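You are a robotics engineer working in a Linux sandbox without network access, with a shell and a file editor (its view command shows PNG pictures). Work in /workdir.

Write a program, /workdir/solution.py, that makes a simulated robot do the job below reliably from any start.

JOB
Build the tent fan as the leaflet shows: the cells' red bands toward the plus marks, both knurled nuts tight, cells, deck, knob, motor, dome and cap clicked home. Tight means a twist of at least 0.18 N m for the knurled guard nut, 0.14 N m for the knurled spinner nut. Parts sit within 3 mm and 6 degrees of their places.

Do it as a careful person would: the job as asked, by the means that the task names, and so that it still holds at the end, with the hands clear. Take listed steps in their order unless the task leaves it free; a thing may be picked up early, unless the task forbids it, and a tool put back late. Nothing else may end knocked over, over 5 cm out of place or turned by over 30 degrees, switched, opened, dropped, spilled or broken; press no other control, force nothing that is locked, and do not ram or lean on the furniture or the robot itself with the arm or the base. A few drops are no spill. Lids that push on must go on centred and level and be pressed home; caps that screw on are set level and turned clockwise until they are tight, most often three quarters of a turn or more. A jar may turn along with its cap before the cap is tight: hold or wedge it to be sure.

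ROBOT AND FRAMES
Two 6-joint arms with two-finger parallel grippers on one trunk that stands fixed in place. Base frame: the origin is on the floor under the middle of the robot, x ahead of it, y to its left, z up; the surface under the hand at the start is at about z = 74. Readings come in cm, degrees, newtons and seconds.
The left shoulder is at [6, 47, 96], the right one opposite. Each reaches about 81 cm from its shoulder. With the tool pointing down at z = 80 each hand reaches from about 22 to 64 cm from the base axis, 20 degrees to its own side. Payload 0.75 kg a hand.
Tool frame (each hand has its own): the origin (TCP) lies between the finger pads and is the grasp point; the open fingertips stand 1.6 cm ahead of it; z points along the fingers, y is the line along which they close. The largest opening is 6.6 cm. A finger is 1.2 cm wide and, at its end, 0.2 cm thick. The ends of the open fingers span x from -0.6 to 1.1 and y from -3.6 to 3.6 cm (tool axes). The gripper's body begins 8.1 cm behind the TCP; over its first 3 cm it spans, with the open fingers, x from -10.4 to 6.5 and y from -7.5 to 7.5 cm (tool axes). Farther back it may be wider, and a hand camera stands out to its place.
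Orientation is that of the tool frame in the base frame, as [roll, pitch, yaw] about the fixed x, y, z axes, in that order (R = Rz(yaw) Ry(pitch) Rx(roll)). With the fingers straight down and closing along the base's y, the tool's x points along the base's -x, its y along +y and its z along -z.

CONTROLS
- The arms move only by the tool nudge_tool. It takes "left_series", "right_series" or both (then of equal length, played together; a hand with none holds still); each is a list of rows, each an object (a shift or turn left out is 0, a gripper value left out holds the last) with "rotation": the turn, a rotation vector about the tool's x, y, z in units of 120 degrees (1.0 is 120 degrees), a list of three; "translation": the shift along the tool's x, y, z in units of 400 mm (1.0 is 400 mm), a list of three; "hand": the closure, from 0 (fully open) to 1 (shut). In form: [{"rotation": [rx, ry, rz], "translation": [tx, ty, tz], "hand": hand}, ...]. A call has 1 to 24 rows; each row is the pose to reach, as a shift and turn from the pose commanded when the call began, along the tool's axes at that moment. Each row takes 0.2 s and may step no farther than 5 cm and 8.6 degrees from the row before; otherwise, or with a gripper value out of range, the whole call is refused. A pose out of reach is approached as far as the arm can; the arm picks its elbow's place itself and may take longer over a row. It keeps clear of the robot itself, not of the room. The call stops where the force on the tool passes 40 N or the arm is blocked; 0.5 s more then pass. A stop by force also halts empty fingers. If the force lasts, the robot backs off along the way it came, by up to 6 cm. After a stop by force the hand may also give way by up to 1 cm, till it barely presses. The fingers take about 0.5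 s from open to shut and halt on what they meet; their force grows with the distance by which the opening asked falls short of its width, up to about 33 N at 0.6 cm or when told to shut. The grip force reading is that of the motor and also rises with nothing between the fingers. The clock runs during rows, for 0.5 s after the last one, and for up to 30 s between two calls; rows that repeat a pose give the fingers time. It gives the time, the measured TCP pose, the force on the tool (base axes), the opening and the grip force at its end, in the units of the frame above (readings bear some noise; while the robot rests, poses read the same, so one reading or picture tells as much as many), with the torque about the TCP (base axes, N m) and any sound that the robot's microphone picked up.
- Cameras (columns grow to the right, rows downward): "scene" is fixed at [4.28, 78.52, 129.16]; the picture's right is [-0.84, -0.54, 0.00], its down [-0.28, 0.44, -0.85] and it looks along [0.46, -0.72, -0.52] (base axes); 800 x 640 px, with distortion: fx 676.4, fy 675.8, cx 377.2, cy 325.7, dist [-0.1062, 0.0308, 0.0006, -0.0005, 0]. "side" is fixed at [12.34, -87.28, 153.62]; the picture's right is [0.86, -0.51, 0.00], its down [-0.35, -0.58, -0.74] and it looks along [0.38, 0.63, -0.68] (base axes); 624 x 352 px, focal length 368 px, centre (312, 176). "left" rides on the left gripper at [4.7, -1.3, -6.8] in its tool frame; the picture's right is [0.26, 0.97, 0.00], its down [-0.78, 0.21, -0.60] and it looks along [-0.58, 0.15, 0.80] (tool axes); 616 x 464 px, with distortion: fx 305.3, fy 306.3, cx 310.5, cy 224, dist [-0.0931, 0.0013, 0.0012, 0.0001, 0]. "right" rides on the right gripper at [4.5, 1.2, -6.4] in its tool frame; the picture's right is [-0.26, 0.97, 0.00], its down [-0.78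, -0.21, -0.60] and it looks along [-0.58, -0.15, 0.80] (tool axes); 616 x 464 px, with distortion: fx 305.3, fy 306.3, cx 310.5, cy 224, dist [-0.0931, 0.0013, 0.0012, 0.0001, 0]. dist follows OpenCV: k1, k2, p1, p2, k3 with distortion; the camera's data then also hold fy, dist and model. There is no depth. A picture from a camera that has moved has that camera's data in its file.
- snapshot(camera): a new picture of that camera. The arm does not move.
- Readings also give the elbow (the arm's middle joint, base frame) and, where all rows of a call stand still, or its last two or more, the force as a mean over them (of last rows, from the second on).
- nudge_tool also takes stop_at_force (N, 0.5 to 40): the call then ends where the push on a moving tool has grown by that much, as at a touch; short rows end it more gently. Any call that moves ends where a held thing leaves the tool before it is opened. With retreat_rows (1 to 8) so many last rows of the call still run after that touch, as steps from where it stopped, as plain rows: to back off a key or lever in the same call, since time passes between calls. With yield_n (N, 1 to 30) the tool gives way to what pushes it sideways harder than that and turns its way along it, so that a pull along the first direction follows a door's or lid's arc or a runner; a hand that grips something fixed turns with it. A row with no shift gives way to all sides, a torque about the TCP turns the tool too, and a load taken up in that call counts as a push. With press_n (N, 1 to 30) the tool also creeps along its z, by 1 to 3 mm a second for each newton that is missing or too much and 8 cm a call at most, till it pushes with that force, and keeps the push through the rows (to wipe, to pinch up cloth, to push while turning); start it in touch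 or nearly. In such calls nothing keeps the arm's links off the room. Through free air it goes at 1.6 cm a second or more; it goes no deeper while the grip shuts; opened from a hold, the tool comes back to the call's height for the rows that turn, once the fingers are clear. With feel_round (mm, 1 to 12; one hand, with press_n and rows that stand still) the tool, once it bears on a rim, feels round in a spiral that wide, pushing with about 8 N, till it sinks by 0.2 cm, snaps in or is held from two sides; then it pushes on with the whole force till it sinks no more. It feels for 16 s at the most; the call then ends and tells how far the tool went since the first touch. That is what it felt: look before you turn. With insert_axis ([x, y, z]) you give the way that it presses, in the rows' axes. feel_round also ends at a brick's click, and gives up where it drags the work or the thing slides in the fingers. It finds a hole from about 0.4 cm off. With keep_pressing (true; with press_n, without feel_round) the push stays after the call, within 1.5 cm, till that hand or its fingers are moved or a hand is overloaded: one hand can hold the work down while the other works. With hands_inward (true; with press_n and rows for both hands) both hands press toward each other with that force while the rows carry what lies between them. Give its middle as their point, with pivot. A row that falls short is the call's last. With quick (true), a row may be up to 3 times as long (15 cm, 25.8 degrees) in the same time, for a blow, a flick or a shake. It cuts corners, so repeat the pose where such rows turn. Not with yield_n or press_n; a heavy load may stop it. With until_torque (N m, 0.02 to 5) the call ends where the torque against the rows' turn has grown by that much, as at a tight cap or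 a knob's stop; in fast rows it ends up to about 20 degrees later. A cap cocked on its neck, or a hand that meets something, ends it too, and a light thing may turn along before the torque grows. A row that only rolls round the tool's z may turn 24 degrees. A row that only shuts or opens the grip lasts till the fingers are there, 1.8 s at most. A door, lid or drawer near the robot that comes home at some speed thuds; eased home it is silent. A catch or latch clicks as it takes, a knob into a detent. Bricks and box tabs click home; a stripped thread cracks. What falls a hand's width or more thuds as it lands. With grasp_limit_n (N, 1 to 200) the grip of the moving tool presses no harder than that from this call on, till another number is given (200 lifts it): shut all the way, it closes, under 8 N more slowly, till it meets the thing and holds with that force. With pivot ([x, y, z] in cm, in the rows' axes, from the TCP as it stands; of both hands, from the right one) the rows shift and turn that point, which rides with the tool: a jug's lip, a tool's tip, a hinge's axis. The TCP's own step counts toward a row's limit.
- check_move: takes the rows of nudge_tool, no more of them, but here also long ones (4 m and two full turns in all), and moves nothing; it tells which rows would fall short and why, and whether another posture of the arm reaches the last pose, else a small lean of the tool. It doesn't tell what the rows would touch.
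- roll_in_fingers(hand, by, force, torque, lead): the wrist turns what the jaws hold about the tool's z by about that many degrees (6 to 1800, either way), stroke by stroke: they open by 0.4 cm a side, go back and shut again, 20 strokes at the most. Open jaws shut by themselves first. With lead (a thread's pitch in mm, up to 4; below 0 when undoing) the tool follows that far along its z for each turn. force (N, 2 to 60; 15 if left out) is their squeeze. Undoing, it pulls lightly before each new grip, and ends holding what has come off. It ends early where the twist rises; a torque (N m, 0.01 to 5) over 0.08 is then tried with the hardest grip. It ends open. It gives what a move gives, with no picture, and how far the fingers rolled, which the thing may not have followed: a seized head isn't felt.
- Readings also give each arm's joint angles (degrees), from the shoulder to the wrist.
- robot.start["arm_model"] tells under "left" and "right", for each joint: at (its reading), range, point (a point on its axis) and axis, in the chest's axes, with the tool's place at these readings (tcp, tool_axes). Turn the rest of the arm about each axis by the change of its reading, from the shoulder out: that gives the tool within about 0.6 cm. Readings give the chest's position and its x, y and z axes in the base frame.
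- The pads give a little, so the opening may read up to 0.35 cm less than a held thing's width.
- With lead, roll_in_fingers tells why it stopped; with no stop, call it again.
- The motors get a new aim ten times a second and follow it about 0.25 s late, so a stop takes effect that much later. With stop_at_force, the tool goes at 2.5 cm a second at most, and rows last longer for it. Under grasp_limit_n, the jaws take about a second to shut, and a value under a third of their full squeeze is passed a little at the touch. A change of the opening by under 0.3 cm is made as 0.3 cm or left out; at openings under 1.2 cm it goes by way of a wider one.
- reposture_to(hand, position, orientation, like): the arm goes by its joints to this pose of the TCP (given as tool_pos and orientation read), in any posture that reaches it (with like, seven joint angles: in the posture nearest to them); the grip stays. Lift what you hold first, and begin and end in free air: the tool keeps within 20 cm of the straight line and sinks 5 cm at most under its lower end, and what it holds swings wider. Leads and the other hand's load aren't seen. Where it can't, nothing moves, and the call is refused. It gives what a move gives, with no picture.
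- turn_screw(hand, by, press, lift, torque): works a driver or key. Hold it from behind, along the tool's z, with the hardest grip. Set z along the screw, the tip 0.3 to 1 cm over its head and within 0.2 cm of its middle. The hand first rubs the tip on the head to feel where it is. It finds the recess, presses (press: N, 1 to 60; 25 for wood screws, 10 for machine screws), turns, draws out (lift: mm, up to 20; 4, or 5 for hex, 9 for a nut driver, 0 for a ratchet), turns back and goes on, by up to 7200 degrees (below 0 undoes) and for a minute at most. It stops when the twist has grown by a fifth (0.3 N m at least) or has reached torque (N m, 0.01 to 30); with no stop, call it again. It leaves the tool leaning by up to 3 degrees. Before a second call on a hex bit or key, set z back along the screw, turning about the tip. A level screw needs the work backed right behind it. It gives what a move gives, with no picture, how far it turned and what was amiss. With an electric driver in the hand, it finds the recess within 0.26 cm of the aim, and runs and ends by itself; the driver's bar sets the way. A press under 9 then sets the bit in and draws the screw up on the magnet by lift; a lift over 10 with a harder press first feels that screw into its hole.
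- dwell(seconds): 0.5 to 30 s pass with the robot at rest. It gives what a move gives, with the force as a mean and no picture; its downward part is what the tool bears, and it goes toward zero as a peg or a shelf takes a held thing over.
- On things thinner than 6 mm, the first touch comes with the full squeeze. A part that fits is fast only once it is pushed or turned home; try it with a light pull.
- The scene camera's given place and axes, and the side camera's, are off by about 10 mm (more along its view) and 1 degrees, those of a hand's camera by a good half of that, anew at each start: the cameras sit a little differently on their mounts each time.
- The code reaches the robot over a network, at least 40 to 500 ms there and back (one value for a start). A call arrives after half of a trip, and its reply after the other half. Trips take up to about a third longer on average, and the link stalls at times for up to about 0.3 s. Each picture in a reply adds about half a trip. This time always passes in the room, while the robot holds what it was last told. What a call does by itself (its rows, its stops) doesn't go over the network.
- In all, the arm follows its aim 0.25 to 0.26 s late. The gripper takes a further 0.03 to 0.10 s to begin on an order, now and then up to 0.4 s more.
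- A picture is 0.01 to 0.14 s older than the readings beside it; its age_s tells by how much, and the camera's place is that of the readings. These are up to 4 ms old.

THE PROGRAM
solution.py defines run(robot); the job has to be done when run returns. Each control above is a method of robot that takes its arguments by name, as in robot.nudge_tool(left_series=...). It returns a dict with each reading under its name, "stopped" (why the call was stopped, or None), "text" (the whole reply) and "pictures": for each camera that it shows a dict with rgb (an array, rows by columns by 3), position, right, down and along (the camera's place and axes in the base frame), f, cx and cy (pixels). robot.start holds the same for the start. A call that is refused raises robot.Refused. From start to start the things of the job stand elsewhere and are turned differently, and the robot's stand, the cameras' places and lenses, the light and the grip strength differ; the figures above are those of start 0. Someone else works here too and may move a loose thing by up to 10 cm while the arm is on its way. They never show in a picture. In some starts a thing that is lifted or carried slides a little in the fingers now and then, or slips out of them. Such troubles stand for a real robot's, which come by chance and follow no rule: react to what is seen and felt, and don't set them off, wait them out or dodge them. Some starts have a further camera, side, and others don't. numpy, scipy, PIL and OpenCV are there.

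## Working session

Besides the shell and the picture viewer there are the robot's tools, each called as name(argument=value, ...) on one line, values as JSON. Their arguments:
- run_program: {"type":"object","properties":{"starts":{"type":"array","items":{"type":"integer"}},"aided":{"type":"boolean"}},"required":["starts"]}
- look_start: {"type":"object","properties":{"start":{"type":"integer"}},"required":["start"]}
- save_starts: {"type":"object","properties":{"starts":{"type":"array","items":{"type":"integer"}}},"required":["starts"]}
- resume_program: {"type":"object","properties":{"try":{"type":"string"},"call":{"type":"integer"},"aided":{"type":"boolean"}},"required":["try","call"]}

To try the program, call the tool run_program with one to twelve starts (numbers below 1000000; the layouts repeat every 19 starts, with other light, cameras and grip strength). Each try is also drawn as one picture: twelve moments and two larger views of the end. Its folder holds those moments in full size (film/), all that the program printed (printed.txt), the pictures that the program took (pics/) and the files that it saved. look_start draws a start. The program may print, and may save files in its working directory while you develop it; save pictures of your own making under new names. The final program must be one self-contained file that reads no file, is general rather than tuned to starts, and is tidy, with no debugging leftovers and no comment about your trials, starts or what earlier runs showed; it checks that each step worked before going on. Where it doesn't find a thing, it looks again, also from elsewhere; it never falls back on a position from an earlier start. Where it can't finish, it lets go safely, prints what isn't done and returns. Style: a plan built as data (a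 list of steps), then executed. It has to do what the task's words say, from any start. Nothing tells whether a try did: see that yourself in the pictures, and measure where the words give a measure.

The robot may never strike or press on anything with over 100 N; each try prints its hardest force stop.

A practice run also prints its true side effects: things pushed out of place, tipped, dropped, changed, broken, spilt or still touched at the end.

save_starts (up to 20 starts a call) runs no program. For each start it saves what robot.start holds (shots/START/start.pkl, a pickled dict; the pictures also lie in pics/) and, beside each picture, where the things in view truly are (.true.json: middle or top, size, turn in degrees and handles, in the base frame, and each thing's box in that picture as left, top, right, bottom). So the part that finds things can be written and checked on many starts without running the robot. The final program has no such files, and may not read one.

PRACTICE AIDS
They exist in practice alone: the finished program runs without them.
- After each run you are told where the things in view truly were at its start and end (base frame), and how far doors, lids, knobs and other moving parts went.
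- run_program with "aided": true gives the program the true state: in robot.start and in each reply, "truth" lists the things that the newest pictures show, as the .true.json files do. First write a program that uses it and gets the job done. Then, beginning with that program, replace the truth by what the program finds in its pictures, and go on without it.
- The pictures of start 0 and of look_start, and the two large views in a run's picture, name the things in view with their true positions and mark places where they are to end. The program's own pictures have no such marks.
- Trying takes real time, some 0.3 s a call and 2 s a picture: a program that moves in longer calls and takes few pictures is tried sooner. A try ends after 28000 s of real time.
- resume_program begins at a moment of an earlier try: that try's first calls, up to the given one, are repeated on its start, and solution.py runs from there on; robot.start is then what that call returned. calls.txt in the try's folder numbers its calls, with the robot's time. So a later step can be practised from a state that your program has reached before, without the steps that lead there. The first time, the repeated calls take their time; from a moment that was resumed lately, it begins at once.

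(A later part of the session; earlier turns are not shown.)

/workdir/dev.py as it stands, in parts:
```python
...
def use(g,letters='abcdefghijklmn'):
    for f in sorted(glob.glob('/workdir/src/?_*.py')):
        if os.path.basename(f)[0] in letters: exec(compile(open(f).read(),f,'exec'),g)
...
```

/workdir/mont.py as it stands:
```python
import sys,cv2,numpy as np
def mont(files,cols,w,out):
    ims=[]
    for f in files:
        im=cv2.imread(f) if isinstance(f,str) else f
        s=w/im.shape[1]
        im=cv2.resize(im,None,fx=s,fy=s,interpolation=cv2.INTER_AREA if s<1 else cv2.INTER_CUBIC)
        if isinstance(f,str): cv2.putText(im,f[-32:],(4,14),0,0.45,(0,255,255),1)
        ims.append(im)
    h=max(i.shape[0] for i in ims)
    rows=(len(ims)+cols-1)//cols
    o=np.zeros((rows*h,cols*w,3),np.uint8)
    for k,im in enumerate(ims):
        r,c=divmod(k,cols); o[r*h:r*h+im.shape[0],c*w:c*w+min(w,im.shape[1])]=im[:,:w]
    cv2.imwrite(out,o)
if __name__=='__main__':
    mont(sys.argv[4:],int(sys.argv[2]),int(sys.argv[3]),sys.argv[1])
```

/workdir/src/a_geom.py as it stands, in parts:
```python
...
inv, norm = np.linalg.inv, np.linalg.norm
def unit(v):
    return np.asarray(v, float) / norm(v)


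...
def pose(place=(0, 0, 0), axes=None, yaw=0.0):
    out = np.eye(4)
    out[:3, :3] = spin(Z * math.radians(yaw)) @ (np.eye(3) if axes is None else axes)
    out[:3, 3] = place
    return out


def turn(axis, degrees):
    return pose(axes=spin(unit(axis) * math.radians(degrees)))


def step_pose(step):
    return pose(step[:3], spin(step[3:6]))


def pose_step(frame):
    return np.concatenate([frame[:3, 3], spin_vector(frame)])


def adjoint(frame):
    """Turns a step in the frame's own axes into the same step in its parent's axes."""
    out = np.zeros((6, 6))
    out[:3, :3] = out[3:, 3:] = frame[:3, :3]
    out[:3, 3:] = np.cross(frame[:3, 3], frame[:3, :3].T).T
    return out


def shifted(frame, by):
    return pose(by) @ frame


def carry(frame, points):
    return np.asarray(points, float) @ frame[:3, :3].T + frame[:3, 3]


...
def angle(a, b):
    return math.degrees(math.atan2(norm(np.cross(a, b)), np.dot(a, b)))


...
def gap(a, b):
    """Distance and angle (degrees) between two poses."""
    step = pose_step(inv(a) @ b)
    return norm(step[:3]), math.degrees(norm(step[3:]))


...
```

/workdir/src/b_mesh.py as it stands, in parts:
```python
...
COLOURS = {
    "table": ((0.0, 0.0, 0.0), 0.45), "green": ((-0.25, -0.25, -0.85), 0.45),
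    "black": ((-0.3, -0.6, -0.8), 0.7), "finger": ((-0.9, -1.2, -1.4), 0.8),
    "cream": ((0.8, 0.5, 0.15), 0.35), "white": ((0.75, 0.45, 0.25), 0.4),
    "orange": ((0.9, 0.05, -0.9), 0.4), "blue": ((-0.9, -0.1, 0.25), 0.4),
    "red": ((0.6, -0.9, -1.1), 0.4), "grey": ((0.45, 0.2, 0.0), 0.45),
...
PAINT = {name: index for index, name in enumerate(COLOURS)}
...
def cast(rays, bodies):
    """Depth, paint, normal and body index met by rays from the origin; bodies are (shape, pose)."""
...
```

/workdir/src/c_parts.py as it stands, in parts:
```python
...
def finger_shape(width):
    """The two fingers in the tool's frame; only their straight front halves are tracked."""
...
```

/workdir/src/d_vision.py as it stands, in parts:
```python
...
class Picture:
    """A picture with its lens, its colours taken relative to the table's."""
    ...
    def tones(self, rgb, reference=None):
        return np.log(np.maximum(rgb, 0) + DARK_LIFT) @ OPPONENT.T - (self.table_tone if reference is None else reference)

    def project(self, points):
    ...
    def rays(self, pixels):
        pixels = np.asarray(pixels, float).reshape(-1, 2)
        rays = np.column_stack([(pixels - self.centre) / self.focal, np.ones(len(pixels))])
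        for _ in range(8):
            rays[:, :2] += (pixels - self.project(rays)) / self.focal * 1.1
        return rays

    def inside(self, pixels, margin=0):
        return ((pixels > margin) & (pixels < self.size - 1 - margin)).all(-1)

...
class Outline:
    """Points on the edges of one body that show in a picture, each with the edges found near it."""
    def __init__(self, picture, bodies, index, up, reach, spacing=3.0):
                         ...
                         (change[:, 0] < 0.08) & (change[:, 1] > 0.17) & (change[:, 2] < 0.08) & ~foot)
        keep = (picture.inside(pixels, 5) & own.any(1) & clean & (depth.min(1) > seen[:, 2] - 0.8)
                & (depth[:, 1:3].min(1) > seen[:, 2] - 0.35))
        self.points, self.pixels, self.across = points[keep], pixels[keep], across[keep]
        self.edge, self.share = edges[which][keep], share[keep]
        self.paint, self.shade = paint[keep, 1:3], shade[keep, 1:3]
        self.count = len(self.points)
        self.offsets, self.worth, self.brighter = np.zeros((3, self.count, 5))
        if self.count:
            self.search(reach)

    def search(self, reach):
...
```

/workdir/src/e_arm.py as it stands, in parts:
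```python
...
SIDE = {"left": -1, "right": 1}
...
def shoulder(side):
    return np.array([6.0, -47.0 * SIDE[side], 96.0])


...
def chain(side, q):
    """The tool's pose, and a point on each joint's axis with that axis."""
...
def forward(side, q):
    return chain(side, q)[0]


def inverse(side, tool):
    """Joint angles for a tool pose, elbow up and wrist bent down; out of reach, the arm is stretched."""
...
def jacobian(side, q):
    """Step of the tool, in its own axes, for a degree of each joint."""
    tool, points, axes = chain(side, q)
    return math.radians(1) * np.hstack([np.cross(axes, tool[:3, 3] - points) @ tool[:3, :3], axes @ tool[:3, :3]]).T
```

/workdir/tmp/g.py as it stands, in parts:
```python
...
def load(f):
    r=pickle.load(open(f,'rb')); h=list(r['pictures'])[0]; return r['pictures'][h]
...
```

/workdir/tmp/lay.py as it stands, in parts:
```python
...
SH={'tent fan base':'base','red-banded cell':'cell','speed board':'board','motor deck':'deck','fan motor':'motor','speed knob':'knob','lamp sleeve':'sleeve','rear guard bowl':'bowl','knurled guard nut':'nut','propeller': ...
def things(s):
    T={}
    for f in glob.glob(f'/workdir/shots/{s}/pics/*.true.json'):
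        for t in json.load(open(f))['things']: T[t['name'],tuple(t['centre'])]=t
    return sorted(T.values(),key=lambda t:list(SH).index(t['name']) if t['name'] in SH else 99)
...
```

View /workdir/tmp/m.png

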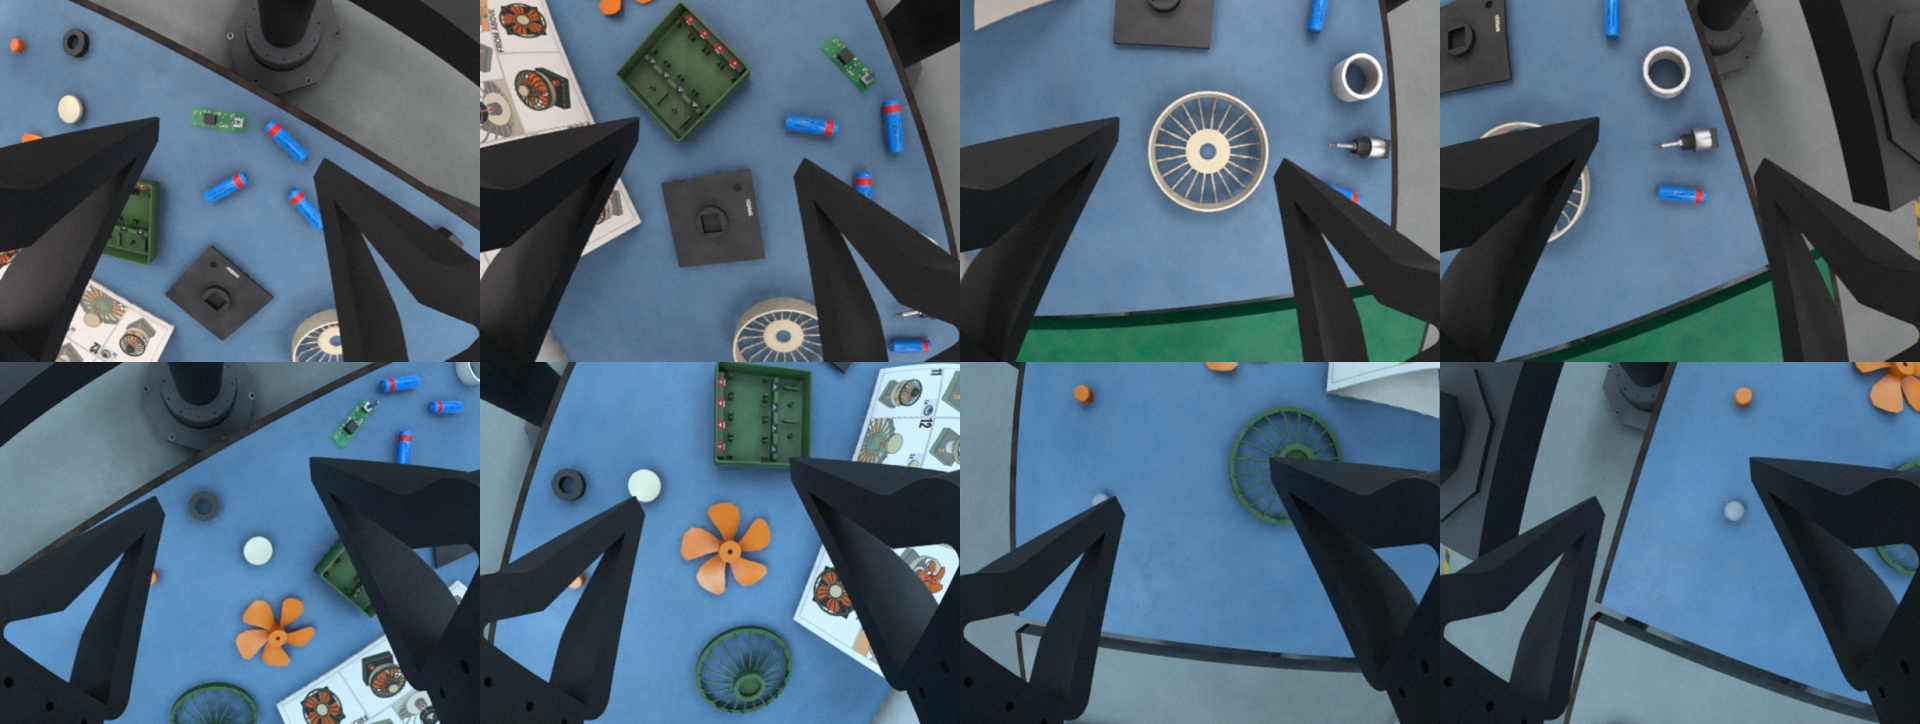

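```bash
cd /workdir && cat > src/f_belief.py <<'E'


# ---------------------------------------------------------------- what is known, and how well

TABLE = 74.0


def spread_of(shift, degrees):
    """Covariance of a step; each argument is one deviation or three."""
    return np.diag(np.concatenate([np.ones(3) * shift, np.ones(3) * np.radians(degrees)]) ** 2)


class Body:
    """Something with an uncertain pose in its parent's frame."""

    def __init__(self, local, parent=None, shape=None):
        self.local, self.parent, self.shape, self.slot = local, parent, shape, None

    def world(self):
        return self.local if self.parent is None else self.parent.world() @ self.local

    def own_slopes(self):
        return np.eye(6)

    def correct(self, step):
        self.local = self.local @ step_pose(step)


class Belief:
    """A Kalman filter over the arms' errors, the cameras' mounts and the parts' poses."""

    def __init__(self):
        self.bodies, self.spread = [], np.zeros((0, 0))

    def add(self, body, spread):
        body.slot = slice(len(self.spread), len(self.spread) + len(spread))
        self.bodies.append(body)
        self.spread = np.pad(self.spread, (0, len(spread)))
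        self.spread[body.slot, body.slot] = spread
        return body

    def slopes(self, body):
        """The step of a body, in its own axes, for a change of the state."""
        out, below = np.zeros((6, len(self.spread))), np.eye(4)
        while body is not None:
            if body.slot:
                out[:, body.slot] = adjoint(inv(below)) @ body.own_slopes()
            body, below = body.parent, body.local @ below
        return out

    def relative(self, body, other):
        """A body's pose in another's frame, and its slopes."""
        frame = body.world() if other is None else inv(other.world()) @ body.world()
        return frame, self.slopes(body) - adjoint(inv(frame)) @ self.slopes(other)

    def fuse(self, slopes, noise, stiffness, pull):
        """Takes in a measurement of a step, given as the curvature and slope of its misfit."""
        link = self.spread @ slopes.T
        gain = link @ inv(np.eye(len(pull)) + stiffness @ (slopes @ link + noise))
        self.spread -= gain @ stiffness @ link.T
        self.spread = (self.spread + self.spread.T) / 2
        change = gain @ pull
        for body in self.bodies:
            body.correct(change[body.slot])

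    def attach(self, body, parent):
        """From now on the body moves with this parent."""
        local, slopes = self.relative(body, parent)
        mapping = np.eye(len(self.spread))
        mapping[body.slot] = slopes
        self.spread, body.local, body.parent = mapping @ self.spread @ mapping.T, local, parent

    def loosen(self, body, spread, axes=np.eye(3)):
        """The body may have moved by so much, along the given axes of the world."""
        turning = adjoint(pose(axes=body.world()[:3, :3].T @ axes))
        self.spread[body.slot, body.slot] += turning @ spread @ turning.T

    def reset(self, body, local, parent, spread):
        body.local, body.parent = local, parent
        self.spread[body.slot], self.spread[:, body.slot] = 0, 0
        self.loosen(body, spread)


class Arm(Body):
    """The tool where it truly is: the readings with joint offsets, sag, a height offset and some slack."""

    SLACK = spread_of(0.06, 0.2)

    def __init__(self, belief, side):
        super().__init__(np.eye(4))
        self.belief, self.side, self.q, self.errors = belief, side, np.zeros(6), np.zeros(19)
        belief.add(self, np.diag(np.concatenate([[1.2] * 6, [0.01, 0.6, 0.6, 0.4, 0.4, 0.01], [0.3],
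                                                 np.sqrt(np.diag(self.SLACK))]) ** 2))
        self.camera = belief.add(Body(np.eye(4), self), spread_of(0.5, 0.8))
        self.fingers = Body(np.eye(4), self)

    def loads(self, q):
        tool, points, axes = chain(self.side, q)
        levers = np.cross(carry(tool, -11 * Z) - points, -Z)
        return (axes * levers).sum(1) / (50, 50, 30, 9, 9, 9)

    def offsets(self, q):
        return self.errors[:6] + self.errors[6:12] * self.loads(q)

    def tool_at(self, q):
        return shifted(forward(self.side, q + self.offsets(q)), Z * self.errors[12]) @ step_pose(self.errors[13:])

    def joints_for(self, tool):
        """The readings at which the tool truly has this pose."""
        q = inverse(self.side, shifted(tool @ inv(step_pose(self.errors[13:])), -Z * self.errors[12]))
        return q - self.offsets(q)

    def own_slopes(self):
        by_joint = jacobian(self.side, self.q + self.offsets(self.q))
        return np.column_stack([by_joint, by_joint * self.loads(self.q), np.pad(self.local[2, :3], (0, 3)), np.eye(6)])

    def correct(self, step):
        self.errors += step
        self.local = self.tool_at(self.q)

    def moved_to(self, told):
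        """Takes a new reading; the farther the tool went, the less its old slack tells."""
        distance, degrees = gap(forward(self.side, self.q), told)
        kept, slack = math.exp(-distance / 20 - degrees / 60), slice(self.slot.stop - 6, self.slot.stop)
        self.belief.spread[slack] *= kept
        self.belief.spread[:, slack] *= kept
        self.belief.spread[slack, slack] += (1 - kept ** 2) * self.SLACK
        self.errors[13:] *= kept
        self.q = inverse(self.side, told)
        self.local = self.tool_at(self.q)


Fit = namedtuple("Fit", "frame share count stiffness pull")
MODEL_NOISE = spread_of(0.012, 0.08)


def fit_edges(picture, others, shape, start, spread, up):
    """Moves a shape from a pose in the camera's frame, known within this spread, onto the picture's edges."""
    frame, prior, blur = start, inv(spread), None
    outline = Outline(picture, [(shape, frame), *others], 0, up, 0, spacing=8.0)
    if outline.count >= 3:
        slopes = outline.slopes(frame)
        blur = np.clip(np.sqrt(((slopes @ spread) * slopes).sum(1).mean()), 1.5, 16)
    while blur:
        outline = Outline(picture, [(shape, frame), *others], 0, up, 2.5 * blur + 1, spacing=3.0 + blur / 3)
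        if outline.count < 6:
            break
        for _ in range(3):
            for _ in range(3):
                misfit, weight, _ = outline.pull(frame, blur)
                slopes, weight = outline.slopes(frame), weight / (blur ** 2 * (1 + outline.count / 100))
                stiffness, pull = slopes.T @ (slopes * weight[:, None]), slopes.T @ (weight * misfit)
                gone = pose_step(inv(start) @ frame)
                frame = frame @ step_pose(np.linalg.solve(stiffness + prior, pull - prior @ gone))
            if blur <= 0.8:
                return Fit(frame, outline.pull(frame, 0.6)[1].mean(), outline.count, stiffness, pull + stiffness @ gone)
            blur = max(0.7 * blur, 0.8)
    return Fit(start, 0.0, 0, None, None)
E
python3 - <<'E'
s=open('/workdir/src/d_vision.py').read()
s=s.replace("        if self.count:\n            self.search(reach)","        if self.count and reach:\n            self.search(reach)")
open('/workdir/src/d_vision.py','w').write(s)
E
cat > tmp/cal.py <<'E'
from dev import *
from lay import things,SH
use(globals(),'abcdef')
SH['propeller']='propeller'; SH['knurled spinner nut']='spinner'
def told(r,h): return pose(r[h+'_tool_pos'],Rotation.from_euler('xyz',r[h+'_orientation'],degrees=True).as_matrix())
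def truepose(n,t):
    c=t['centre']
    if n=='cell': return pose(c,yaw=t['yaw'])@turn(X,-90)
    if n=='motor': return pose((c[0],c[1],75.65),yaw=t['yaw'])@turn(Y,90)@pose((0,0,-4.15))
    return pose((c[0],c[1],74),yaw=t['yaw'])
def snaps(s):
    for e in pickle.load(open(f'runs/007_start{s}/log.pkl','rb')):
        if e[0]=='snap':
            p=dict(e[3]); p['rgb']=cv2.imdecode(p['rgb'],1); yield e[1],e[2],p,e[4]
COL={}
def go(s,show=False):
    B=Belief(); arms={h:Arm(B,h) for h in SIDE}; parts=[]; M={}; ims=[]; Q={}
    for t in things(s):
        n=SH[t['name']]; b=B.add(Body(truepose(n,t),None,SHAPES[n]),np.zeros((6,6))); b.kind=n; b.true=b.local.copy()
        B.loosen(b,spread_of((0.06,0.06,0.03) if n in('base','cell','deck','nut','cap','sleeve','bowl','knob') else (0.4,0.4,0.03),(0.1,0.1,1))); parts.append(b)
    out=[]
    for h,tag,p,r in snaps(s):
        pic=Picture(p); a=arms[h]
        if h not in M: M[h]=inv(told(r,h))@pic.told; a.camera.local=M[h].copy()
        a.moved_to(pic.told@inv(M[h])); a.fingers.shape=finger_shape(r[h+'_gripper_width'])
        order=[a.fingers]+sorted(parts,key=lambda b:-b.shape.radius); res=[]
        for b in order:
            cam=a.camera.world(); F,G=B.relative(b,a.camera)
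            if b is not a.fingers and (F[2,3]<3 or not pic.inside(pic.project(F[:3,3]),-30) or angle(F[:3,3],Z)>56): continue
            oth=[(o.shape,inv(cam)@o.world()) for o in order if o is not b]
            f=fit_edges(pic,oth,b.shape,F,G@B.spread@G.T+MODEL_NOISE,cam[2,:3])
            if f.count: res.append(f"{getattr(b,'kind','fing')[:3]}{f.share:.2f}")
            if f.share>0.55: B.fuse(G,MODEL_NOISE,f.stiffness,f.pull)
        if show: print(h,tag,a.errors[13:16],np.degrees(a.errors[16:]),' '.join(res))
        cam=a.camera.world(); bodies=[(o.shape,inv(cam)@o.world()) for o in order]
        out.append((h,tag,pic,cam,bodies,[getattr(o,'kind','fing') for o in order]))
        if tag!='fingers':
            px=np.mgrid[2:614:3,2:462:3].reshape(2,-1).T; d,pa,nr,ow=cast(pic.rays(px),bodies); key=(pa+100*(ow+1)).reshape(204,-1).astype(np.float32)
            ok=(cv2.erode(key,np.ones((3,3)))==cv2.dilate(key,np.ones((3,3)))).ravel()|np.isin(pa,[PAINT['red']])&(cv2.erode(key,np.ones((2,2)))==cv2.dilate(key,np.ones((2,2)))).ravel(); T=pic.tones(pic.rgb[px[:,1],px[:,0]])
            for k in np.unique(key.ravel()[ok&(ow>=0)]).astype(int):
                m=ok&(key.ravel()==k); up=nr[m]@cam[2,:3]
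                COL.setdefault((getattr(order[k//100-1],'kind','fing'),list(COLOURS)[k%100]),[]).append(np.column_stack([T[m],up,np.full(m.sum(),s*2+(h=='left'))])[::1+m.sum()//300])
    for h,a in arms.items():
        print(s,h,'off',a.errors[:6],'sag',a.errors[7:11],'z',a.errors[12].round(2),'mount',pose_step(inv(M[h])@a.camera.local)*[1,1,1,57.3,57.3,57.3],M[h][:3,3])
    if show:
        for b in parts: print(b.kind,pose_step(inv(b.true)@b.local)*[1,1,1,57.3,57.3,57.3])
    return out
if __name__=='__main__':
    t=time.time(); O={s:go(s,s==0) for s in range(10)}; print(time.time()-t)
    pickle.dump(COL,open('tmp/col.pkl','wb'))
    pickle.dump({s:[(h,tag,cam) for h,tag,pic,cam,_,_ in o] for s,o in O.items()},open('tmp/cams.pkl','wb'))
E
./py tmp/cal.py
```

```text
left survey [-0.  0. -0.] [-0.01  0.03  0.02] fin0.78 dec0.92 bas0.87 bow0.88 mot0.86 cel0.89 cel0.87 cel0.89 sle0.91 nut0.88
left survey [ 0.01 -0.02  0.01] [0.01 0.13 0.02] fin0.80 dec0.92 bas0.86 bow0.87 cel0.90 cel0.86 cel0.88 sle0.88
left survey [ 0.   -0.06 -0.04] [ 0.1   0.15 -0.08] fin0.80 bow0.88 mot0.77 cel0.83 sle0.85
left survey [ 0.   -0.04 -0.03] [ 0.11  0.16 -0.  ] fin0.75 bow0.87 mot0.68 cel0.89 sle0.91
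left fingers [-0.01 -0.03 -0.04] [ 0.08  0.2  -0.01] fin0.76 bow0.91 mot0.68 cel0.88 sle0.92
left fingers [-0.01 -0.02 -0.04] [ 0.08  0.23 -0.01] fin0.70 bow0.90 mot0.71 cel0.89 sle0.92
left fingers [-0.02 -0.02 -0.05] [ 0.07  0.23 -0.01] fin0.74 bow0.89 mot0.68 cel0.89 sle0.91
left near [0.01 0.04 0.02] [ 0.03  0.26 -0.05] fin0.76 dec0.76 bas0.79 dom0.77 pro0.85 boa0.79 cel0.86 cel0.80 cel0.84 cap0.88 nut0.91 spi0.92 kno0.93
left near [-0.01 -0.02  0.02] [ 0.15 -0.05 -0.05] fin0.75 dec0.79 bas0.81 bow0.92 mot0.82 cel0.82 cel0.81 cel0.78 cel0.85 sle0.81
left near [ 0.04 -0.05  0.07] [-0.16  0.35 -0.12] fin0.69 dec0.89 bas0.87 boa0.71 cel0.88 cel0.85 cel0.87 sle0.79
left near [-0.06 -0.05 -0.06] [0.12 0.17 0.06] fin0.79 dec0.89 bow0.89 mot0.67
right survey [-0.01  0.   -0.01] [ 0.1   0.04 -0.01] fin0.81 dec0.94 bas0.89 pro0.85 boa0.87 cel0.90 cel0.83 cel0.87 cap0.91 nut0.82 kno0.93
right survey [ 0.    0.07 -0.01] [0.08 0.08 0.07] fin0.79 bas0.77 pro0.83 boa0.74 nut0.84 kno0.93
right survey [0.01 0.04 0.03] [-0.03 -0.07 -0.  ] fin0.81 dom0.84 pro0.82 boa0.88 cap0.71 spi0.91
right survey [-0.    0.08  0.06] [ 0.19 -0.13 -0.03] fin0.82 dom0.85 pro0.86 cap0.80 nut0.86 spi0.92
right fingers [0.01 0.09 0.07] [ 0.27 -0.15 -0.  ] fin0.82 dom0.83 pro0.82 cap0.79 nut0.84 spi0.92
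right fingers [0.03 0.11 0.08] [ 0.31 -0.14  0.01] fin0.82 dom0.84 pro0.82 cap0.77 nut0.84 spi0.92
right fingers [0.04 0.12 0.09] [ 0.34 -0.16  0.02] fin0.81 dom0.85 pro0.88 cap0.74 nut0.86 spi0.92
right near [-0.01 -0.03 -0.09] [-0.21  0.06 -0.06] fin0.76 dec0.81 bas0.86 bow0.92 mot0.80 cel0.50 cel0.78 cel0.79 cel0.79 nut0.86 kno0.93
right near [ 0.02  0.03 -0.05] [ 0.03 -0.1   0.05] fin0.56 cel0.89 cel0.84 cel0.74
right near [-0.07  0.03 -0.01] [-0.01  0.13 -0.12] fin0.82 dom0.82 pro0.81 boa0.76 cap0.85 spi0.91 kno0.92
right near [-0.05 -0.02  0.02] [-0.14  0.27  0.05] fin0.79 dec0.87 bas0.80 bow0.85 pro0.76 cap0.93 nut0.83 kno0.92
0 left off [-0.46  0.46  0.2   0.51  0.3  -0.93] sag [-0.3  -0.06 -0.55  0.1 ] z 0.14 mount [ 0.07  0.67  0.52  0.02 -0.07  0.06] [ 4.78 -1.22 -6.63]
0 right off [ 0.75  1.62 -0.82 -2.49  1.4   0.08] sag [-0.7  -0.34  0.18 -0.06] z 0.28 mount [ 0.    0.38 -1.92 -0.29  0.01 -0.6 ] [ 4.45  1.2  -6.43]
base [ 0.03  0.06 -0.03  0.05  0.03 -0.34]
cell [ 0.02  0.   -0.03  0.02 -0.46 -0.  ]
cell [-0.07  0.02  0.01  0.02  0.    0.  ]
cell [-0.04 -0.01 -0.02  0.07  0.11  0.  ]
cell [ 0.06 -0.01 -0.04  0.02 -0.33  0.  ]
board [-0.09 -0.02  0.    0.   -0.05 -0.45]
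deck [-0.01  0.01 -0.04  0.01 -0.07 -0.02]
motor [ 0.   -0.07  0.05 -0.32 -0.1   0.02]
knob [ 0.03 -0.02  0.02 -0.    0.   -0.  ]
sleeve [-0.04 -0.02 -0.   -0.01 -0.01  0.03]
bowl [-0.03  0.07  0.03 -0.03 -0.03 -0.06]
nut [-0.07  0.01  0.    0.02 -0.01 -0.13]
propeller [-0.09 -0.15  0.   -0.18  0.14  0.16]
spinner [-0.03 -0.08  0.04  0.   -0.   -0.03]
dome [-0.09 -0.02 -0.01  0.06 -0.03 -0.34]
cap [-0.04 -0.01 -0.01 -0.01  0.    0.21]
1 left off [ 1.97 -0.4   0.26 -4.23 -1.29  0.57] sag [ 0.12 -0.19  0.66 -0.12] z -0.25 mount [-0.42  0.52  0.38 -0.37  0.12  0.3 ] [ 4.8  -1.23 -6.67]
1 right off [-1.14  1.53 -0.51  1.83  1.42  1.82] sag [-0.59 -0.13 -0.76  0.25] z 0.37 mount [ 0.32 -0.58  0.18 -0.09 -0.17 -0.02] [ 4.72  1.33 -6.82]
2 left off [-1.08  0.92 -0.48  1.74  1.62 -2.49] sag [-0.33 -0.01 -0.25  0.02] z 0.28 mount [ 0.15 -0.24  0.14  0.19  0.33 -0.05] [ 4.76 -1.21 -6.63]
2 right off [-0.26 -0.58  0.37  0.86 -0.76  5.58] sag [0.12 0.33 0.28 0.25] z -0.08 mount [-0.46  0.46 -0.64  0.43  0.23 -0.41] [ 4.72  1.28 -6.78]
3 left off [ 1.09  0.58  0.2  -3.13 -0.04  1.07] sag [-0.16 -0.58 -0.43 -0.16] z 0.05 mount [-0.12 -0.23  0.81 -0.19 -0.02  0.47] [ 4.75 -1.25 -6.67]
3 right off [ 1.05 -1.09  0.7  -1.78 -1.5  -1.61] sag [ 0.6  -0.2   0.42 -0.  ] z -0.37 mount [-0.75 -0.06 -0.58 -0.09 -0.19  0.59] [ 4.72  1.26 -6.77]
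4 left off [-1.14  0.04 -0.28  3.08  0.48 -1.68] sag [0.04 0.14 0.18 0.02] z 0.02 mount [ 0.04 -0.24 -0.14 -0.28  0.18 -0.45] [ 4.74 -1.25 -6.64]
4 right off [-0.93  0.16 -0.34  2.29  0.7   0.07] sag [0.02 0.18 0.36 0.09] z 0.13 mount [ 0.22  0.62 -0.58 -0.77  0.46 -0.45] [ 4.72  1.31 -6.82]
5 left off [ 1.14  1.02 -0.23 -3.13  0.6  -0.2 ] sag [-0.34 -0.56 -0.39 -0.45] z 0.14 mount [-0.12  0.26 -0.04 -0.77 -0.08 -0.19] [ 4.82 -1.25 -6.66]
5 right off [ 0.16  0.77 -0.35 -0.81  0.64  2.26] sag [-0.29 -0.04 -0.22  0.05] z 0.14 mount [ 0.01  0.35  0.37 -1.04 -0.15  0.1 ] [ 4.73  1.32 -6.78]
6 left off [ 0.38  0.63  0.52 -1.24 -0.37 -0.04] sag [-0.27 -0.55 -0.13 -0.28] z 0.27 mount [ 0.08  0.22  0.11  0.05 -0.05  0.04] [ 4.73 -1.28 -6.66]
6 right off [-0.02 -1.89  0.78  1.39 -1.89  6.18] sag [0.64 0.52 0.66 0.22] z -0.48 mount [ 0.28  0.11 -0.74 -0.18  0.01 -0.05] [ 4.71  1.31 -6.76]
7 left off [ 0.6   0.97 -0.19 -2.09  0.66  2.28] sag [-0.32 -0.46 -0.36 -0.22] z 0.21 mount [-0.35 -0.41  0.53  0.06  0.16 -0.04] [ 4.81 -1.23 -6.69]
7 right off [ 0.47 -0.91  0.49 -0.42 -1.37  0.73] sag [ 0.42 -0.01  0.45 -0.01] z -0.21 mount [-0.47  0.09 -1.56 -0.52  0.18  0.22] [ 4.63  1.3  -6.7 ]
8 left off [-0.43 -0.03  0.17  1.4   0.06  0.26] sag [ 0.07 -0.25  0.07 -0.06] z 0.03 mount [0.07 0.13 0.99 0.24 0.08 0.58] [ 4.78 -1.23 -6.68]
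8 right off [ 0.37  0.99 -0.02 -1.59  0.13 -4.54] sag [-0.38 -0.18 -0.54 -0.12] z 0.29 mount [-0.24  0.21  0.37  0.08  0.2   0.12] [ 4.7   1.31 -6.79]
9 left off [-0.35 -1.17  0.68  1.76 -0.8  -2.1 ] sag [ 0.57 -0.27  0.44  0.03] z -0.33 mount [-0.51 -0.14 -0.49 -0.05 -0.18 -0.01] [ 4.74 -1.24 -6.62]
9 right off [ 0.46  1.47 -0.51 -1.91  0.91  3.01] sag [-0.52 -0.3  -0.53 -0.08] z 0.25 mount [-0.1   0.51 -0.78  0.3   0.11  0.5 ] [ 4.72  1.32 -6.8 ]
30.211918830871582
```

```bash
cd /workdir && cat > tmp/cal2.py <<'E'
import cal
from cal import *
cal.Arm.SLACK=spread_of(0.25,0.8)
R={}
for s in range(10):
    out=go(s); M={}
    S=list(snaps(s))
    for (h,tag,pic,cam,bodies,k),(_,_,p,r) in zip(out,S):
        M.setdefault(h,inv(told(r,h))@pic.told)
        T=pic.told@inv(M[h]); true=cam@bodies[0][1]
        R.setdefault((s,h),[]).append((inverse(h,T),T,cam,bodies[0][1],inv(told(r,h))@pic.told))
pickle.dump(R,open('tmp/errs.pkl','wb'))
for key in ((1,'left'),(2,'right'),(6,'right'),(9,'right')):
    print(key)
    for q,T,cam,f,m in R[key]:
        true=cam@R[key][-1][3]; e=pose_step(inv(T)@true)
        print(q.round(0),e[:3],np.degrees(e[3:]),'world',T[:3,:3]@e[:3],T[:3,:3]@np.degrees(e[3:]),'dq',inverse(key[1],true)-q)
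E
./py tmp/cal2.py | tail -48
```

```text
(1, 'left')
[ 45.  37.  52.  12. 106.  31.] [-0.29 -0.37  0.32] [-2.87 -3.3  -0.09] world [ 0.06 -0.42 -0.38] [ 1.77 -3.93 -0.74] dq [ 1.8  -0.32  0.59 -3.85 -1.91  0.74]
[26. 43. 42. 26. 85. 77.] [0.24 0.02 0.8 ] [ 0.15 -4.27  1.52] world [-0.21 -0.52 -0.61] [ 3.16 -3.24 -0.19] dq [ 1.98 -1.36  2.67 -4.43 -3.13  0.22]
[ -3.  45.  38.  25. 101.  69.] [-0.16  0.06  0.59] [-1.01 -4.53  0.37] world [-0.03 -0.09 -0.6 ] [ 4.56 -0.9  -0.27] dq [ 1.61 -1.33  2.43 -4.66 -2.29 -0.07]
[-8. 15. 91. 21. 95. 48.] [-0.46  0.54  0.4 ] [-2.58 -4.22  0.62] world [-0.36  0.48 -0.56] [ 4.55 -0.62 -1.93] dq [ 1.46 -0.85  1.09 -4.37 -1.61  0.29]
[-8. 15. 91. 21. 95. 48.] [-0.44  0.58  0.37] [-2.67 -4.17  0.68] world [-0.4   0.49 -0.52] [ 4.53 -0.54 -2.03] dq [ 1.45 -0.87  1.08 -4.4  -1.47  0.23]
[-8. 15. 91. 21. 95. 47.] [-0.42  0.61  0.35] [-2.7  -4.21  0.69] world [-0.42  0.5  -0.49] [ 4.59 -0.56 -2.04] dq [ 1.45 -0.94  1.1  -4.44 -1.46  0.24]
[-8. 15. 91. 21. 95. 48.] [-0.43  0.62  0.35] [-2.69 -4.21  0.72] world [-0.43  0.52 -0.49] [ 4.56 -0.55 -2.07] dq [ 1.43 -0.95  1.12 -4.44 -1.44  0.18]
[57. 34. 77.  0. 68.  0.] [-0.64 -0.52 -0.02] [-3.63 -1.54  2.81] world [-0.08 -0.82  0.02] [ 0.68 -3.89 -2.8 ] dq [ 2.03  0.23 -0.36 -3.97 -1.31  0.74]
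[ 57.  35.  77.  -0.  68. 100.] [ 0.66 -0.64 -0.11] [ 2.42 -3.35  2.81] world [-0.05 -0.92  0.11] [ 0.51 -4.11 -2.8 ] dq [ 2.09  0.19 -0.44 -4.08 -1.44  0.84]
[  39.   25.   96.    1.   60. -100.] [-0.21  0.49  0.06] [-0.61  3.91  3.56] world [ 0.17 -0.5  -0.06] [ 2.09 -3.33 -3.59] dq [ 2.07  0.07  0.09 -4.37 -1.38  0.76]
[27. 33. 80.  1. 66. 30.] [-0.04 -0.44  0.04] [-2.67 -3.13  3.09] world [ 0.07 -0.44 -0.04] [ 2.86 -3.01 -3.05] dq [ 2.   -0.36  0.8  -4.32 -1.76  0.71]
(2, 'right')
[36. 20. 79. 23. 86. 45.] [-0.01 -0.01 -0.05] [-1.23  0.2   5.93] world [ 0.02 -0.02  0.04] [-0.59  1.62 -5.81] dq [-0.42 -0.55  0.97  0.95 -0.99  5.31]
[26. 43. 42. 26. 86. 77.] [-0.06  0.04 -0.16] [-0.88  0.63  5.99] world [ 0.07 -0.09  0.12] [ 0.69  2.55 -5.49] dq [-0.36 -0.81  1.55  0.87 -1.25  5.26]
[ -2.  45.  39.  25. 100.  69.] [-0.09  0.1  -0.07] [-0.84  0.41  5.86] world [ 0.13 -0.07  0.03] [ 0.37  1.86 -5.62] dq [-0.3  -0.39  0.82  0.61 -0.94  5.51]
[-8. 15. 90. 21. 95. 48.] [-0.06  0.16  0.05] [-0.95  0.07  6.01] world [ 0.15  0.06 -0.08] [-1.23  1.73 -5.7 ] dq [-0.19 -0.16  0.38  0.58 -0.84  5.81]
[-8. 15. 91. 21. 95. 48.] [-0.03  0.18  0.06] [-0.89  0.04  6.05] world [ 0.15  0.1  -0.07] [-1.3   1.78 -5.7 ] dq [-0.11 -0.15  0.36  0.55 -0.82  5.93]
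[-8. 15. 91. 21. 95. 48.] [-0.01  0.21  0.07] [-0.86  0.01  6.09] world [ 0.16  0.13 -0.08] [-1.35  1.8  -5.72] dq [-0.04 -0.15  0.35  0.53 -0.83  6.02]
[-8. 15. 91. 21. 95. 48.] [-0.02  0.21  0.08] [-0.84  0.02  6.09] world [ 0.17  0.13 -0.08] [-1.34  1.82 -5.72] dq [-0.04 -0.11  0.31  0.53 -0.81  6.03]
[58. 35. 77. -0. 68.  1.] [ 0.03  0.09 -0.04] [-0.98 -0.56  6.19] world [-0.09  0.03  0.04] [ 1.    0.47 -6.19] dq [-0.27 -0.48  0.79  1.02 -0.92  5.54]
[ 57.  35.  77.  -0.  68. -99.] [-0.12  0.06 -0.1 ] [ 0.39 -0.62  6.12] world [-0.14 -0.    0.1 ] [ 0.64  0.4  -6.12] dq [-0.13 -0.43  0.57  0.71 -0.45  5.72]
[38. 25. 96.  0. 60. 99.] [-0.01 -0.06 -0.01] [-0.54  0.78  6.21] world [-0.05 -0.04  0.01] [ 0.86 -0.12 -6.22] dq [-0.3  -0.5   0.83  0.75 -1.01  5.53]
[ 27.  34.  79.   0.  68. -30.] [-0.01  0.03  0.08] [-0.52 -0.89  6.3 ] world [-0.02  0.03 -0.08] [ 1.   -0.03 -6.3 ] dq [-0.31 -0.31  0.74  0.94 -0.97  5.61]
(6, 'right')
[36. 21. 78. 23. 86. 45.] [0.24 0.28 0.07] [-2.69 -0.56  6.28] world [-0.17  0.32  0.08] [ 0.46  0.76 -6.79] dq [-0.05 -1.59  2.53  1.42 -3.21  5.71]
[26. 44. 41. 26. 86. 77.] [ 0.21  0.13 -0.21] [-2.54  0.88  6.41] world [-0.02  0.11  0.3 ] [ 1.9   1.77 -6.45] dq [-0.27 -2.66  4.94  1.51 -4.24  4.97]
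[ -3.  45.  39.  25. 101.  69.] [-0.06  0.04 -0.09] [-2.59  0.54  6.01] world [ 0.06 -0.07  0.07] [ 1.08  0.51 -6.46] dq [-0.56 -2.7   5.14  1.17 -4.25  4.64]
[-8. 14. 91. 21. 95. 48.] [-0.17  0.1   0.14] [-2.55 -0.41  6.19] world [ 0.13 -0.02 -0.21] [-0.97  0.33 -6.63] dq [-0.6  -1.13  1.85  1.08 -2.69  5.48]
[-8. 14. 91. 21. 95. 48.] [-0.2   0.11  0.12] [-2.51 -0.36  6.18] world [ 0.15 -0.04 -0.2 ] [-0.93  0.39 -6.61] dq [-0.64 -1.05  1.73  1.09 -2.59  5.45]
[-8. 14. 91. 21. 95. 48.] [-0.18  0.1   0.11] [-2.51 -0.38  6.17] world [ 0.13 -0.04 -0.18] [-0.94  0.38 -6.59] dq [-0.63 -1.09  1.75  1.08 -2.57  5.45]
[-8. 14. 91. 21. 95. 48.] [-0.19  0.09  0.11] [-2.51 -0.35  6.18] world [ 0.13 -0.05 -0.19] [-0.92  0.4  -6.6 ] dq [-0.66 -1.07  1.75  1.1  -2.56  5.43]
[57. 35. 77.  0. 69. -0.] [-0.16  0.69 -0.02] [-1.26 -1.92  6.7 ] world [-0.5   0.51  0.02] [ 2.27 -0.01 -6.71] dq [ 0.34 -1.01  1.78  1.25 -2.76  6.55]
[  57.   35.   76.    0.   68. -100.] [-0.53 -0.25 -0.18] [ 1.64 -1.2   6.82] world [-0.39  0.44  0.18] [ 1.98  0.51 -6.81] dq [ 0.1  -0.82  1.12  1.5  -1.78  6.34]
[ 39.  25.  96.   0.  60. 100.] [0.4  0.05 0.07] [-1.85  1.53  6.85] world [-0.16  0.37 -0.07] [ 2.14 -0.92 -6.87] dq [ 0.02 -0.95  1.77  1.28 -2.96  6.19]
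[ 27.  33.  80.   1.  67. -30.] [-0.16  0.29  0.08] [ 0.01 -2.28  6.89] world [-0.15  0.29 -0.07] [ 1.86 -1.22 -6.91] dq [-0.02 -1.24  2.39  1.14 -3.18  6.38]
(9, 'right')
[36. 21. 78. 23. 87. 45.] [-0.21 -0.2   0.33] [ 2.25 -0.57  2.43] world [ 0.05 -0.13 -0.41] [-2.94  0.47 -1.55] dq [ 0.6   0.95 -1.08 -1.89  1.14  3.12]
[26. 44. 42. 26. 85. 77.] [-0.1  -0.16  0.39] [ 1.31 -1.58  2.25] world [-0.08  0.03 -0.43] [-2.17  1.03 -1.87] dq [ 0.65  0.88 -1.41 -1.93  1.16  3.19]
[ -2.  45.  38.  25. 101.  69.] [-0.18 -0.07  0.25] [ 1.43 -1.08  2.89] world [-0.01 -0.07 -0.31] [-1.71  2.01 -2.14] dq [ 0.45  1.29 -2.16 -1.42  1.63  3.36]
[-8. 15. 91. 21. 95. 48.] [-0.09 -0.15  0.22] [ 1.84 -0.71  2.64] world [-0.14 -0.06 -0.23] [-2.2   2.02 -1.38] dq [ 0.67  0.49 -0.44 -1.51  0.66  3.06]
[-8. 15. 91. 21. 95. 48.] [-0.1  -0.17  0.25] [ 1.87 -0.71  2.63] world [-0.17 -0.07 -0.26] [-2.22  2.04 -1.36] dq [ 0.67  0.48 -0.36 -1.53  0.61  3.03]
[-8. 15. 91. 21. 95. 48.] [-0.11 -0.16  0.26] [ 1.86 -0.7   2.6 ] world [-0.16 -0.06 -0.28] [-2.19  2.03 -1.34] dq [ 0.67  0.5  -0.35 -1.52  0.59  3.  ]
[-8. 15. 91. 21. 95. 48.] [-0.1  -0.16  0.24] [ 1.88 -0.71  2.64] world [-0.15 -0.07 -0.25] [-2.24  2.05 -1.35] dq [ 0.68  0.51 -0.41 -1.54  0.65  3.06]
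[57. 35. 77. -0. 68.  0.] [ 0.03 -0.28  0.2 ] [1.77 1.24 1.82] world [ 0.22 -0.18 -0.2 ] [-2.   -0.83 -1.82] dq [ 0.37  0.95 -1.26 -1.86  1.6   2.85]
[  57.   35.   77.   -0.   68. -100.] [0.26 0.19 0.24] [-1.61  1.89  1.81] world [ 0.16 -0.28 -0.24] [-2.23 -1.13 -1.8 ] dq [ 0.52  0.8  -0.89 -2.24  1.43  3.12]
[ 39.  24.  96.   0.  60. 100.] [-0.28  0.14  0.13] [ 0.79 -1.83  1.58] world [ 0.25 -0.18 -0.13] [-2.   -0.2  -1.56] dq [ 0.37  0.91 -1.22 -1.88  1.45  2.87]
[ 27.  33.  80.   0.  67. -30.] [ 0.02 -0.02  0.13] [1.07 1.96 1.87] world [ 0.01 -0.03 -0.13] [-2.23  0.2  -1.86] dq [ 0.73  0.9  -1.3  -2.01  1.63  3.35]
```

```bash
cd /workdir && cat > tmp/cal3.py <<'E'
from cal import *
from scipy.optimize import minimize
R=pickle.load(open('tmp/errs.pkl','rb')); D=[]
for (s,h),L in R.items():
    a=Arm(Belief(),h); f=L[-1][3]; rows=[]; ys=[]
    L=[l for i,l in enumerate(L) if i not in (4,5,6)]
    dq=np.median([inverse(h,cam@f)-q for q,T,cam,_,m in L],axis=0)
    for q,T,cam,_,m in L:
        T1=forward(h,q+dq); J=jacobian(h,q+dq); tool,pts,axes=chain(h,q+dq); Rt=tool[:3,:3]
        y=pose_step(inv(T1)@cam@f)+J@dq
        link=np.array([np.pad(Rt.T@unit(v),(0,3)) for v in (pts[2]-pts[1],pts[3]-pts[2],tool[:3,2])]).T
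        world=adjoint(inv(pose(-shoulder(h))@tool))
        rows.append(dict(off=J,gain=J*(q-[30,30,70,10,80,0])/57,sag=J*a.loads(q),sin=np.hstack([J*np.sin(np.radians(q)),J*np.cos(np.radians(q))]),link=link,wt=world[:,:3],wr=world[:,3:]/57,tt=np.eye(6)[:,:3],tr=np.eye(6)[:,3:]/57,J=J)); ys.append(y)
    D.append((rows,np.concatenate(ys)))
from scipy.linalg import block_diag
G={}
for j in range(6): G[f'off{j}']=lambda r,j=j:r['off'][:,j:j+1]
for j in range(6): G[f'gain{j}']=lambda r,j=j:r['gain'][:,j:j+1]
for j in range(1,5): G[f'sag{j}']=lambda r,j=j:r['sag'][:,j:j+1]
for k in ('sin','link','wt','wr','tt','tr'): G[k]=lambda r,k=k:r[k]
K=[]
for rows,y in D:
    ks=[(lambda A:A@A.T)(np.vstack([g(r) for r in rows])) for g in G.values()]
    ks+=[block_diag(*[np.diag([1,1,1,0,0,0.])]*len(rows)),block_diag(*[np.diag([0,0,0,1,1,1.])/57**2]*len(rows))]
    ks+=[block_diag(*[np.outer(r['J'][:,j],r['J'][:,j]) for r in rows]) for j in range(6)]
    K.append(np.array(ks))
names=list(G)+['nt','nr']+[f'n{j}' for j in range(6)]
def f(x):
    v=np.exp(2*x); c=0; g=0
    for k,(_,y) in zip(K,D):
        C=np.tensordot(v,k,1); Ci=inv(C); al=Ci@y; c+=0.5*y@al+0.5*np.linalg.slogdet(C)[1]; g=g+v*((k*(Ci-np.outer(al,al))).sum((1,2)))
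    return c,g
r=minimize(f,np.log(np.full(len(names),0.3)),jac=True,method='L-BFGS-B',bounds=[(-6,3)]*len(names))
print(r.fun,{n:round(float(np.exp(x)),3) for n,x in zip(names,r.x)})
E
./py tmp/cal3.py
cat > tmp/colst.py <<'E'
from dev import *
use(globals(),'abcd')
C=pickle.load(open('tmp/col.pkl','rb'))
for k in sorted(C):
    A=np.concatenate(C[k])
    for nm,m in (('top',A[:,3]>0.7),('side',A[:,3]<0.3)):
        if m.sum()>40: print(f'{k[0]:9s} {k[1]:7s} {nm:4s} n={m.sum():6d}',*[np.percentile(A[m,i],[5,50,95]) for i in range(3)],'now',TONES[PAINT[k[1]]])
E
./py tmp/colst.py
```

```text
-3307.4220649128474 {'off0': 0.607, 'off1': 0.365, 'off2': 0.239, 'off3': 2.089, 'off4': 1.109, 'off5': 2.589, 'gain0': 0.059, 'gain1': 0.002, 'gain2': 0.002, 'gain3': 0.005, 'gain4': 0.099, 'gain5': 0.002, 'sag1': 0.002, 'sag2': 0.137, 'sag3': 0.004, 'sag4': 0.003, 'sin': 0.002, 'link': 0.044, 'wt': 0.248, 'wr': 0.275, 'tt': 0.041, 'tr': 0.189, 'nt': 0.05, 'nr': 0.111, 'n0': 0.003, 'n1': 0.002, 'n2': 0.002, 'n3': 0.002, 'n4': 0.002, 'n5': 0.002}
base      green   top  n= 12731 [-0.97 -0.46 -0.23] [0.23 0.25 0.28] [0.07 0.12 0.16] now [-0.45  0.3   0.15]
base      green   side n=  9083 [-1.2  -0.81 -0.5 ] [0.17 0.24 0.29] [0.1  0.15 0.19] now [-0.45  0.3   0.15]
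base      red     top  n=   479 [-0.6  -0.34  0.27] [0.38 0.62 0.84] [-0.28 -0.17 -0.07] now [-0.47  0.85 -0.32]
board     black   top  n=   836 [-0.7  -0.54 -0.29] [0.2  0.22 0.23] [-0.03 -0.02 -0.01] now [-0.57  0.25 -0.02]
board     black   side n=   146 [-1.59 -1.32 -0.75] [0.11 0.19 0.22] [-0.02  0.02  0.09] now [-0.57  0.25 -0.02]
board     board   top  n=  4989 [-0.56 -0.25  0.23] [0.   0.13 0.25] [0.05 0.17 0.31] now [-0.43  0.15  0.33]
board     steel   top  n=   275 [-0.34  0.2   0.62] [0.06 0.2  0.22] [-0.02 -0.01  0.02] now [ 0.17  0.17 -0.01]
board     steel   side n=   299 [-0.55 -0.31  0.13] [-0.    0.13  0.2 ] [-0.01  0.01  0.08] now [ 0.17  0.17 -0.01]
bowl      cream   top  n=  3245 [0.43 0.54 0.65] [0.23 0.32 0.33] [-0.    0.    0.01] now [0.48 0.33 0.01]
bowl      cream   side n= 10620 [-0.03  0.16  0.29] [0.27 0.3  0.34] [-0.    0.01  0.02] now [0.48 0.33 0.01]
cap       cream   top  n=  3434 [0.43 0.53 0.62] [0.27 0.31 0.32] [-0.    0.    0.01] now [0.48 0.33 0.01]
cap       cream   side n=    75 [-0.15  0.11  0.38] [0.27 0.3  0.32] [-0.    0.01  0.01] now [0.48 0.33 0.01]
cell      blue    top  n= 15525 [-0.53 -0.17  0.2 ] [-1.03 -0.63 -0.24] [0.01 0.15 0.32] now [-0.25 -0.57  0.11]
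cell      blue    side n=  1086 [-0.86 -0.59 -0.28] [-1.   -0.73 -0.01] [-0.01  0.16  0.29] now [-0.25 -0.57  0.11]
cell      red     top  n=  2816 [-0.44 -0.17  0.12] [0.35 0.77 0.93] [-0.33 -0.28 -0.21] now [-0.47  0.85 -0.32]
cell      red     side n=   173 [-0.94 -0.69 -0.32] [0.29 0.75 0.86] [-0.36 -0.31 -0.21] now [-0.47  0.85 -0.32]
deck      black   top  n= 23475 [-0.62 -0.47 -0.31] [0.2  0.22 0.23] [-0.03 -0.02 -0.01] now [-0.57  0.25 -0.02]
deck      black   side n=   797 [-1.44 -1.18 -0.62] [0.17 0.21 0.24] [-0.04 -0.02  0.  ] now [-0.57  0.25 -0.02]
deck      finger  top  n=  3281 [-1.64 -0.83 -0.54] [0.19 0.22 0.24] [-0.03 -0.02 -0.  ] now [-1.17  0.25 -0.03]
deck      table   top  n=   110 [-1.39 -0.91 -0.58] [-0.03  0.03  0.09] [-0.02 -0.01  0.01] now [0. 0. 0.]
dome      green   top  n=  3201 [-0.59 -0.36 -0.16] [0.24 0.25 0.27] [0.09 0.12 0.16] now [-0.45  0.3   0.15]
dome      green   side n=  2077 [-1.12 -0.82 -0.53] [0.18 0.23 0.28] [0.11 0.15 0.19] now [-0.45  0.3   0.15]
fing      finger  top  n=   675 [-1.32 -0.95 -0.37] [0.12 0.22 0.24] [-0.03 -0.02  0.01] now [-1.17  0.25 -0.03]
fing      finger  side n= 42134 [-1.42 -1.1   0.02] [0.08 0.2  0.24] [-0.04 -0.01  0.02] now [-1.17  0.25 -0.03]
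knob      orange  top  n=   953 [-0.26  0.01  0.29] [0.59 0.79 1.09] [-0.05 -0.01  0.08] now [0.02 0.9  0.02]
knob      orange  side n=   302 [-0.87 -0.65 -0.34] [0.71 0.86 0.97] [-0.05 -0.02  0.02] now [0.02 0.9  0.02]
motor     black   top  n=  1877 [-0.85 -0.55 -0.33] [0.19 0.21 0.23] [-0.03 -0.02 -0.01] now [-0.57  0.25 -0.02]
motor     black   side n=   594 [-1.29 -1.06 -0.67] [0.08 0.13 0.18] [-0.03 -0.02  0.  ] now [-0.57  0.25 -0.02]
motor     steel   top  n=  2585 [-0.08  0.28  0.75] [0.17 0.21 0.23] [-0.03 -0.01 -0.  ] now [ 0.17  0.17 -0.01]
motor     steel   side n=   235 [-0.74 -0.4  -0.12] [-0.03  0.02  0.17] [-0.02 -0.    0.01] now [ 0.17  0.17 -0.01]
nut       black   top  n=  3464 [-0.62 -0.46 -0.31] [0.19 0.21 0.23] [-0.03 -0.02 -0.01] now [-0.57  0.25 -0.02]
nut       black   side n=  1210 [-1.66 -1.25 -0.74] [0.1  0.16 0.21] [-0.04 -0.02  0.  ] now [-0.57  0.25 -0.02]
propeller orange  top  n= 14848 [-0.24 -0.02  0.2 ] [0.64 0.88 1.02] [-0.04  0.02  0.06] now [0.02 0.9  0.02]
propeller orange  side n=  1078 [-1.04 -0.65 -0.28] [0.89 1.15 1.35] [-0.03  0.06  0.13] now [0.02 0.9  0.02]
sleeve    white   top  n=   916 [0.44 0.62 0.73] [0.19 0.22 0.24] [-0.03 -0.01 -0.01] now [ 0.48  0.25 -0.02]
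sleeve    white   side n=  6190 [-0.31  0.03  0.36] [0.18 0.21 0.24] [-0.02 -0.01 -0.  ] now [ 0.48  0.25 -0.02]
spinner   grey    top  n=  1744 [0.08 0.24 0.36] [0.18 0.19 0.21] [-0.02 -0.02 -0.01] now [ 0.22  0.23 -0.01]
spinner   grey    side n=   241 [-0.49 -0.32 -0.07] [0.13 0.16 0.18] [-0.03 -0.02 -0.01] now [ 0.22  0.23 -0.01]
```

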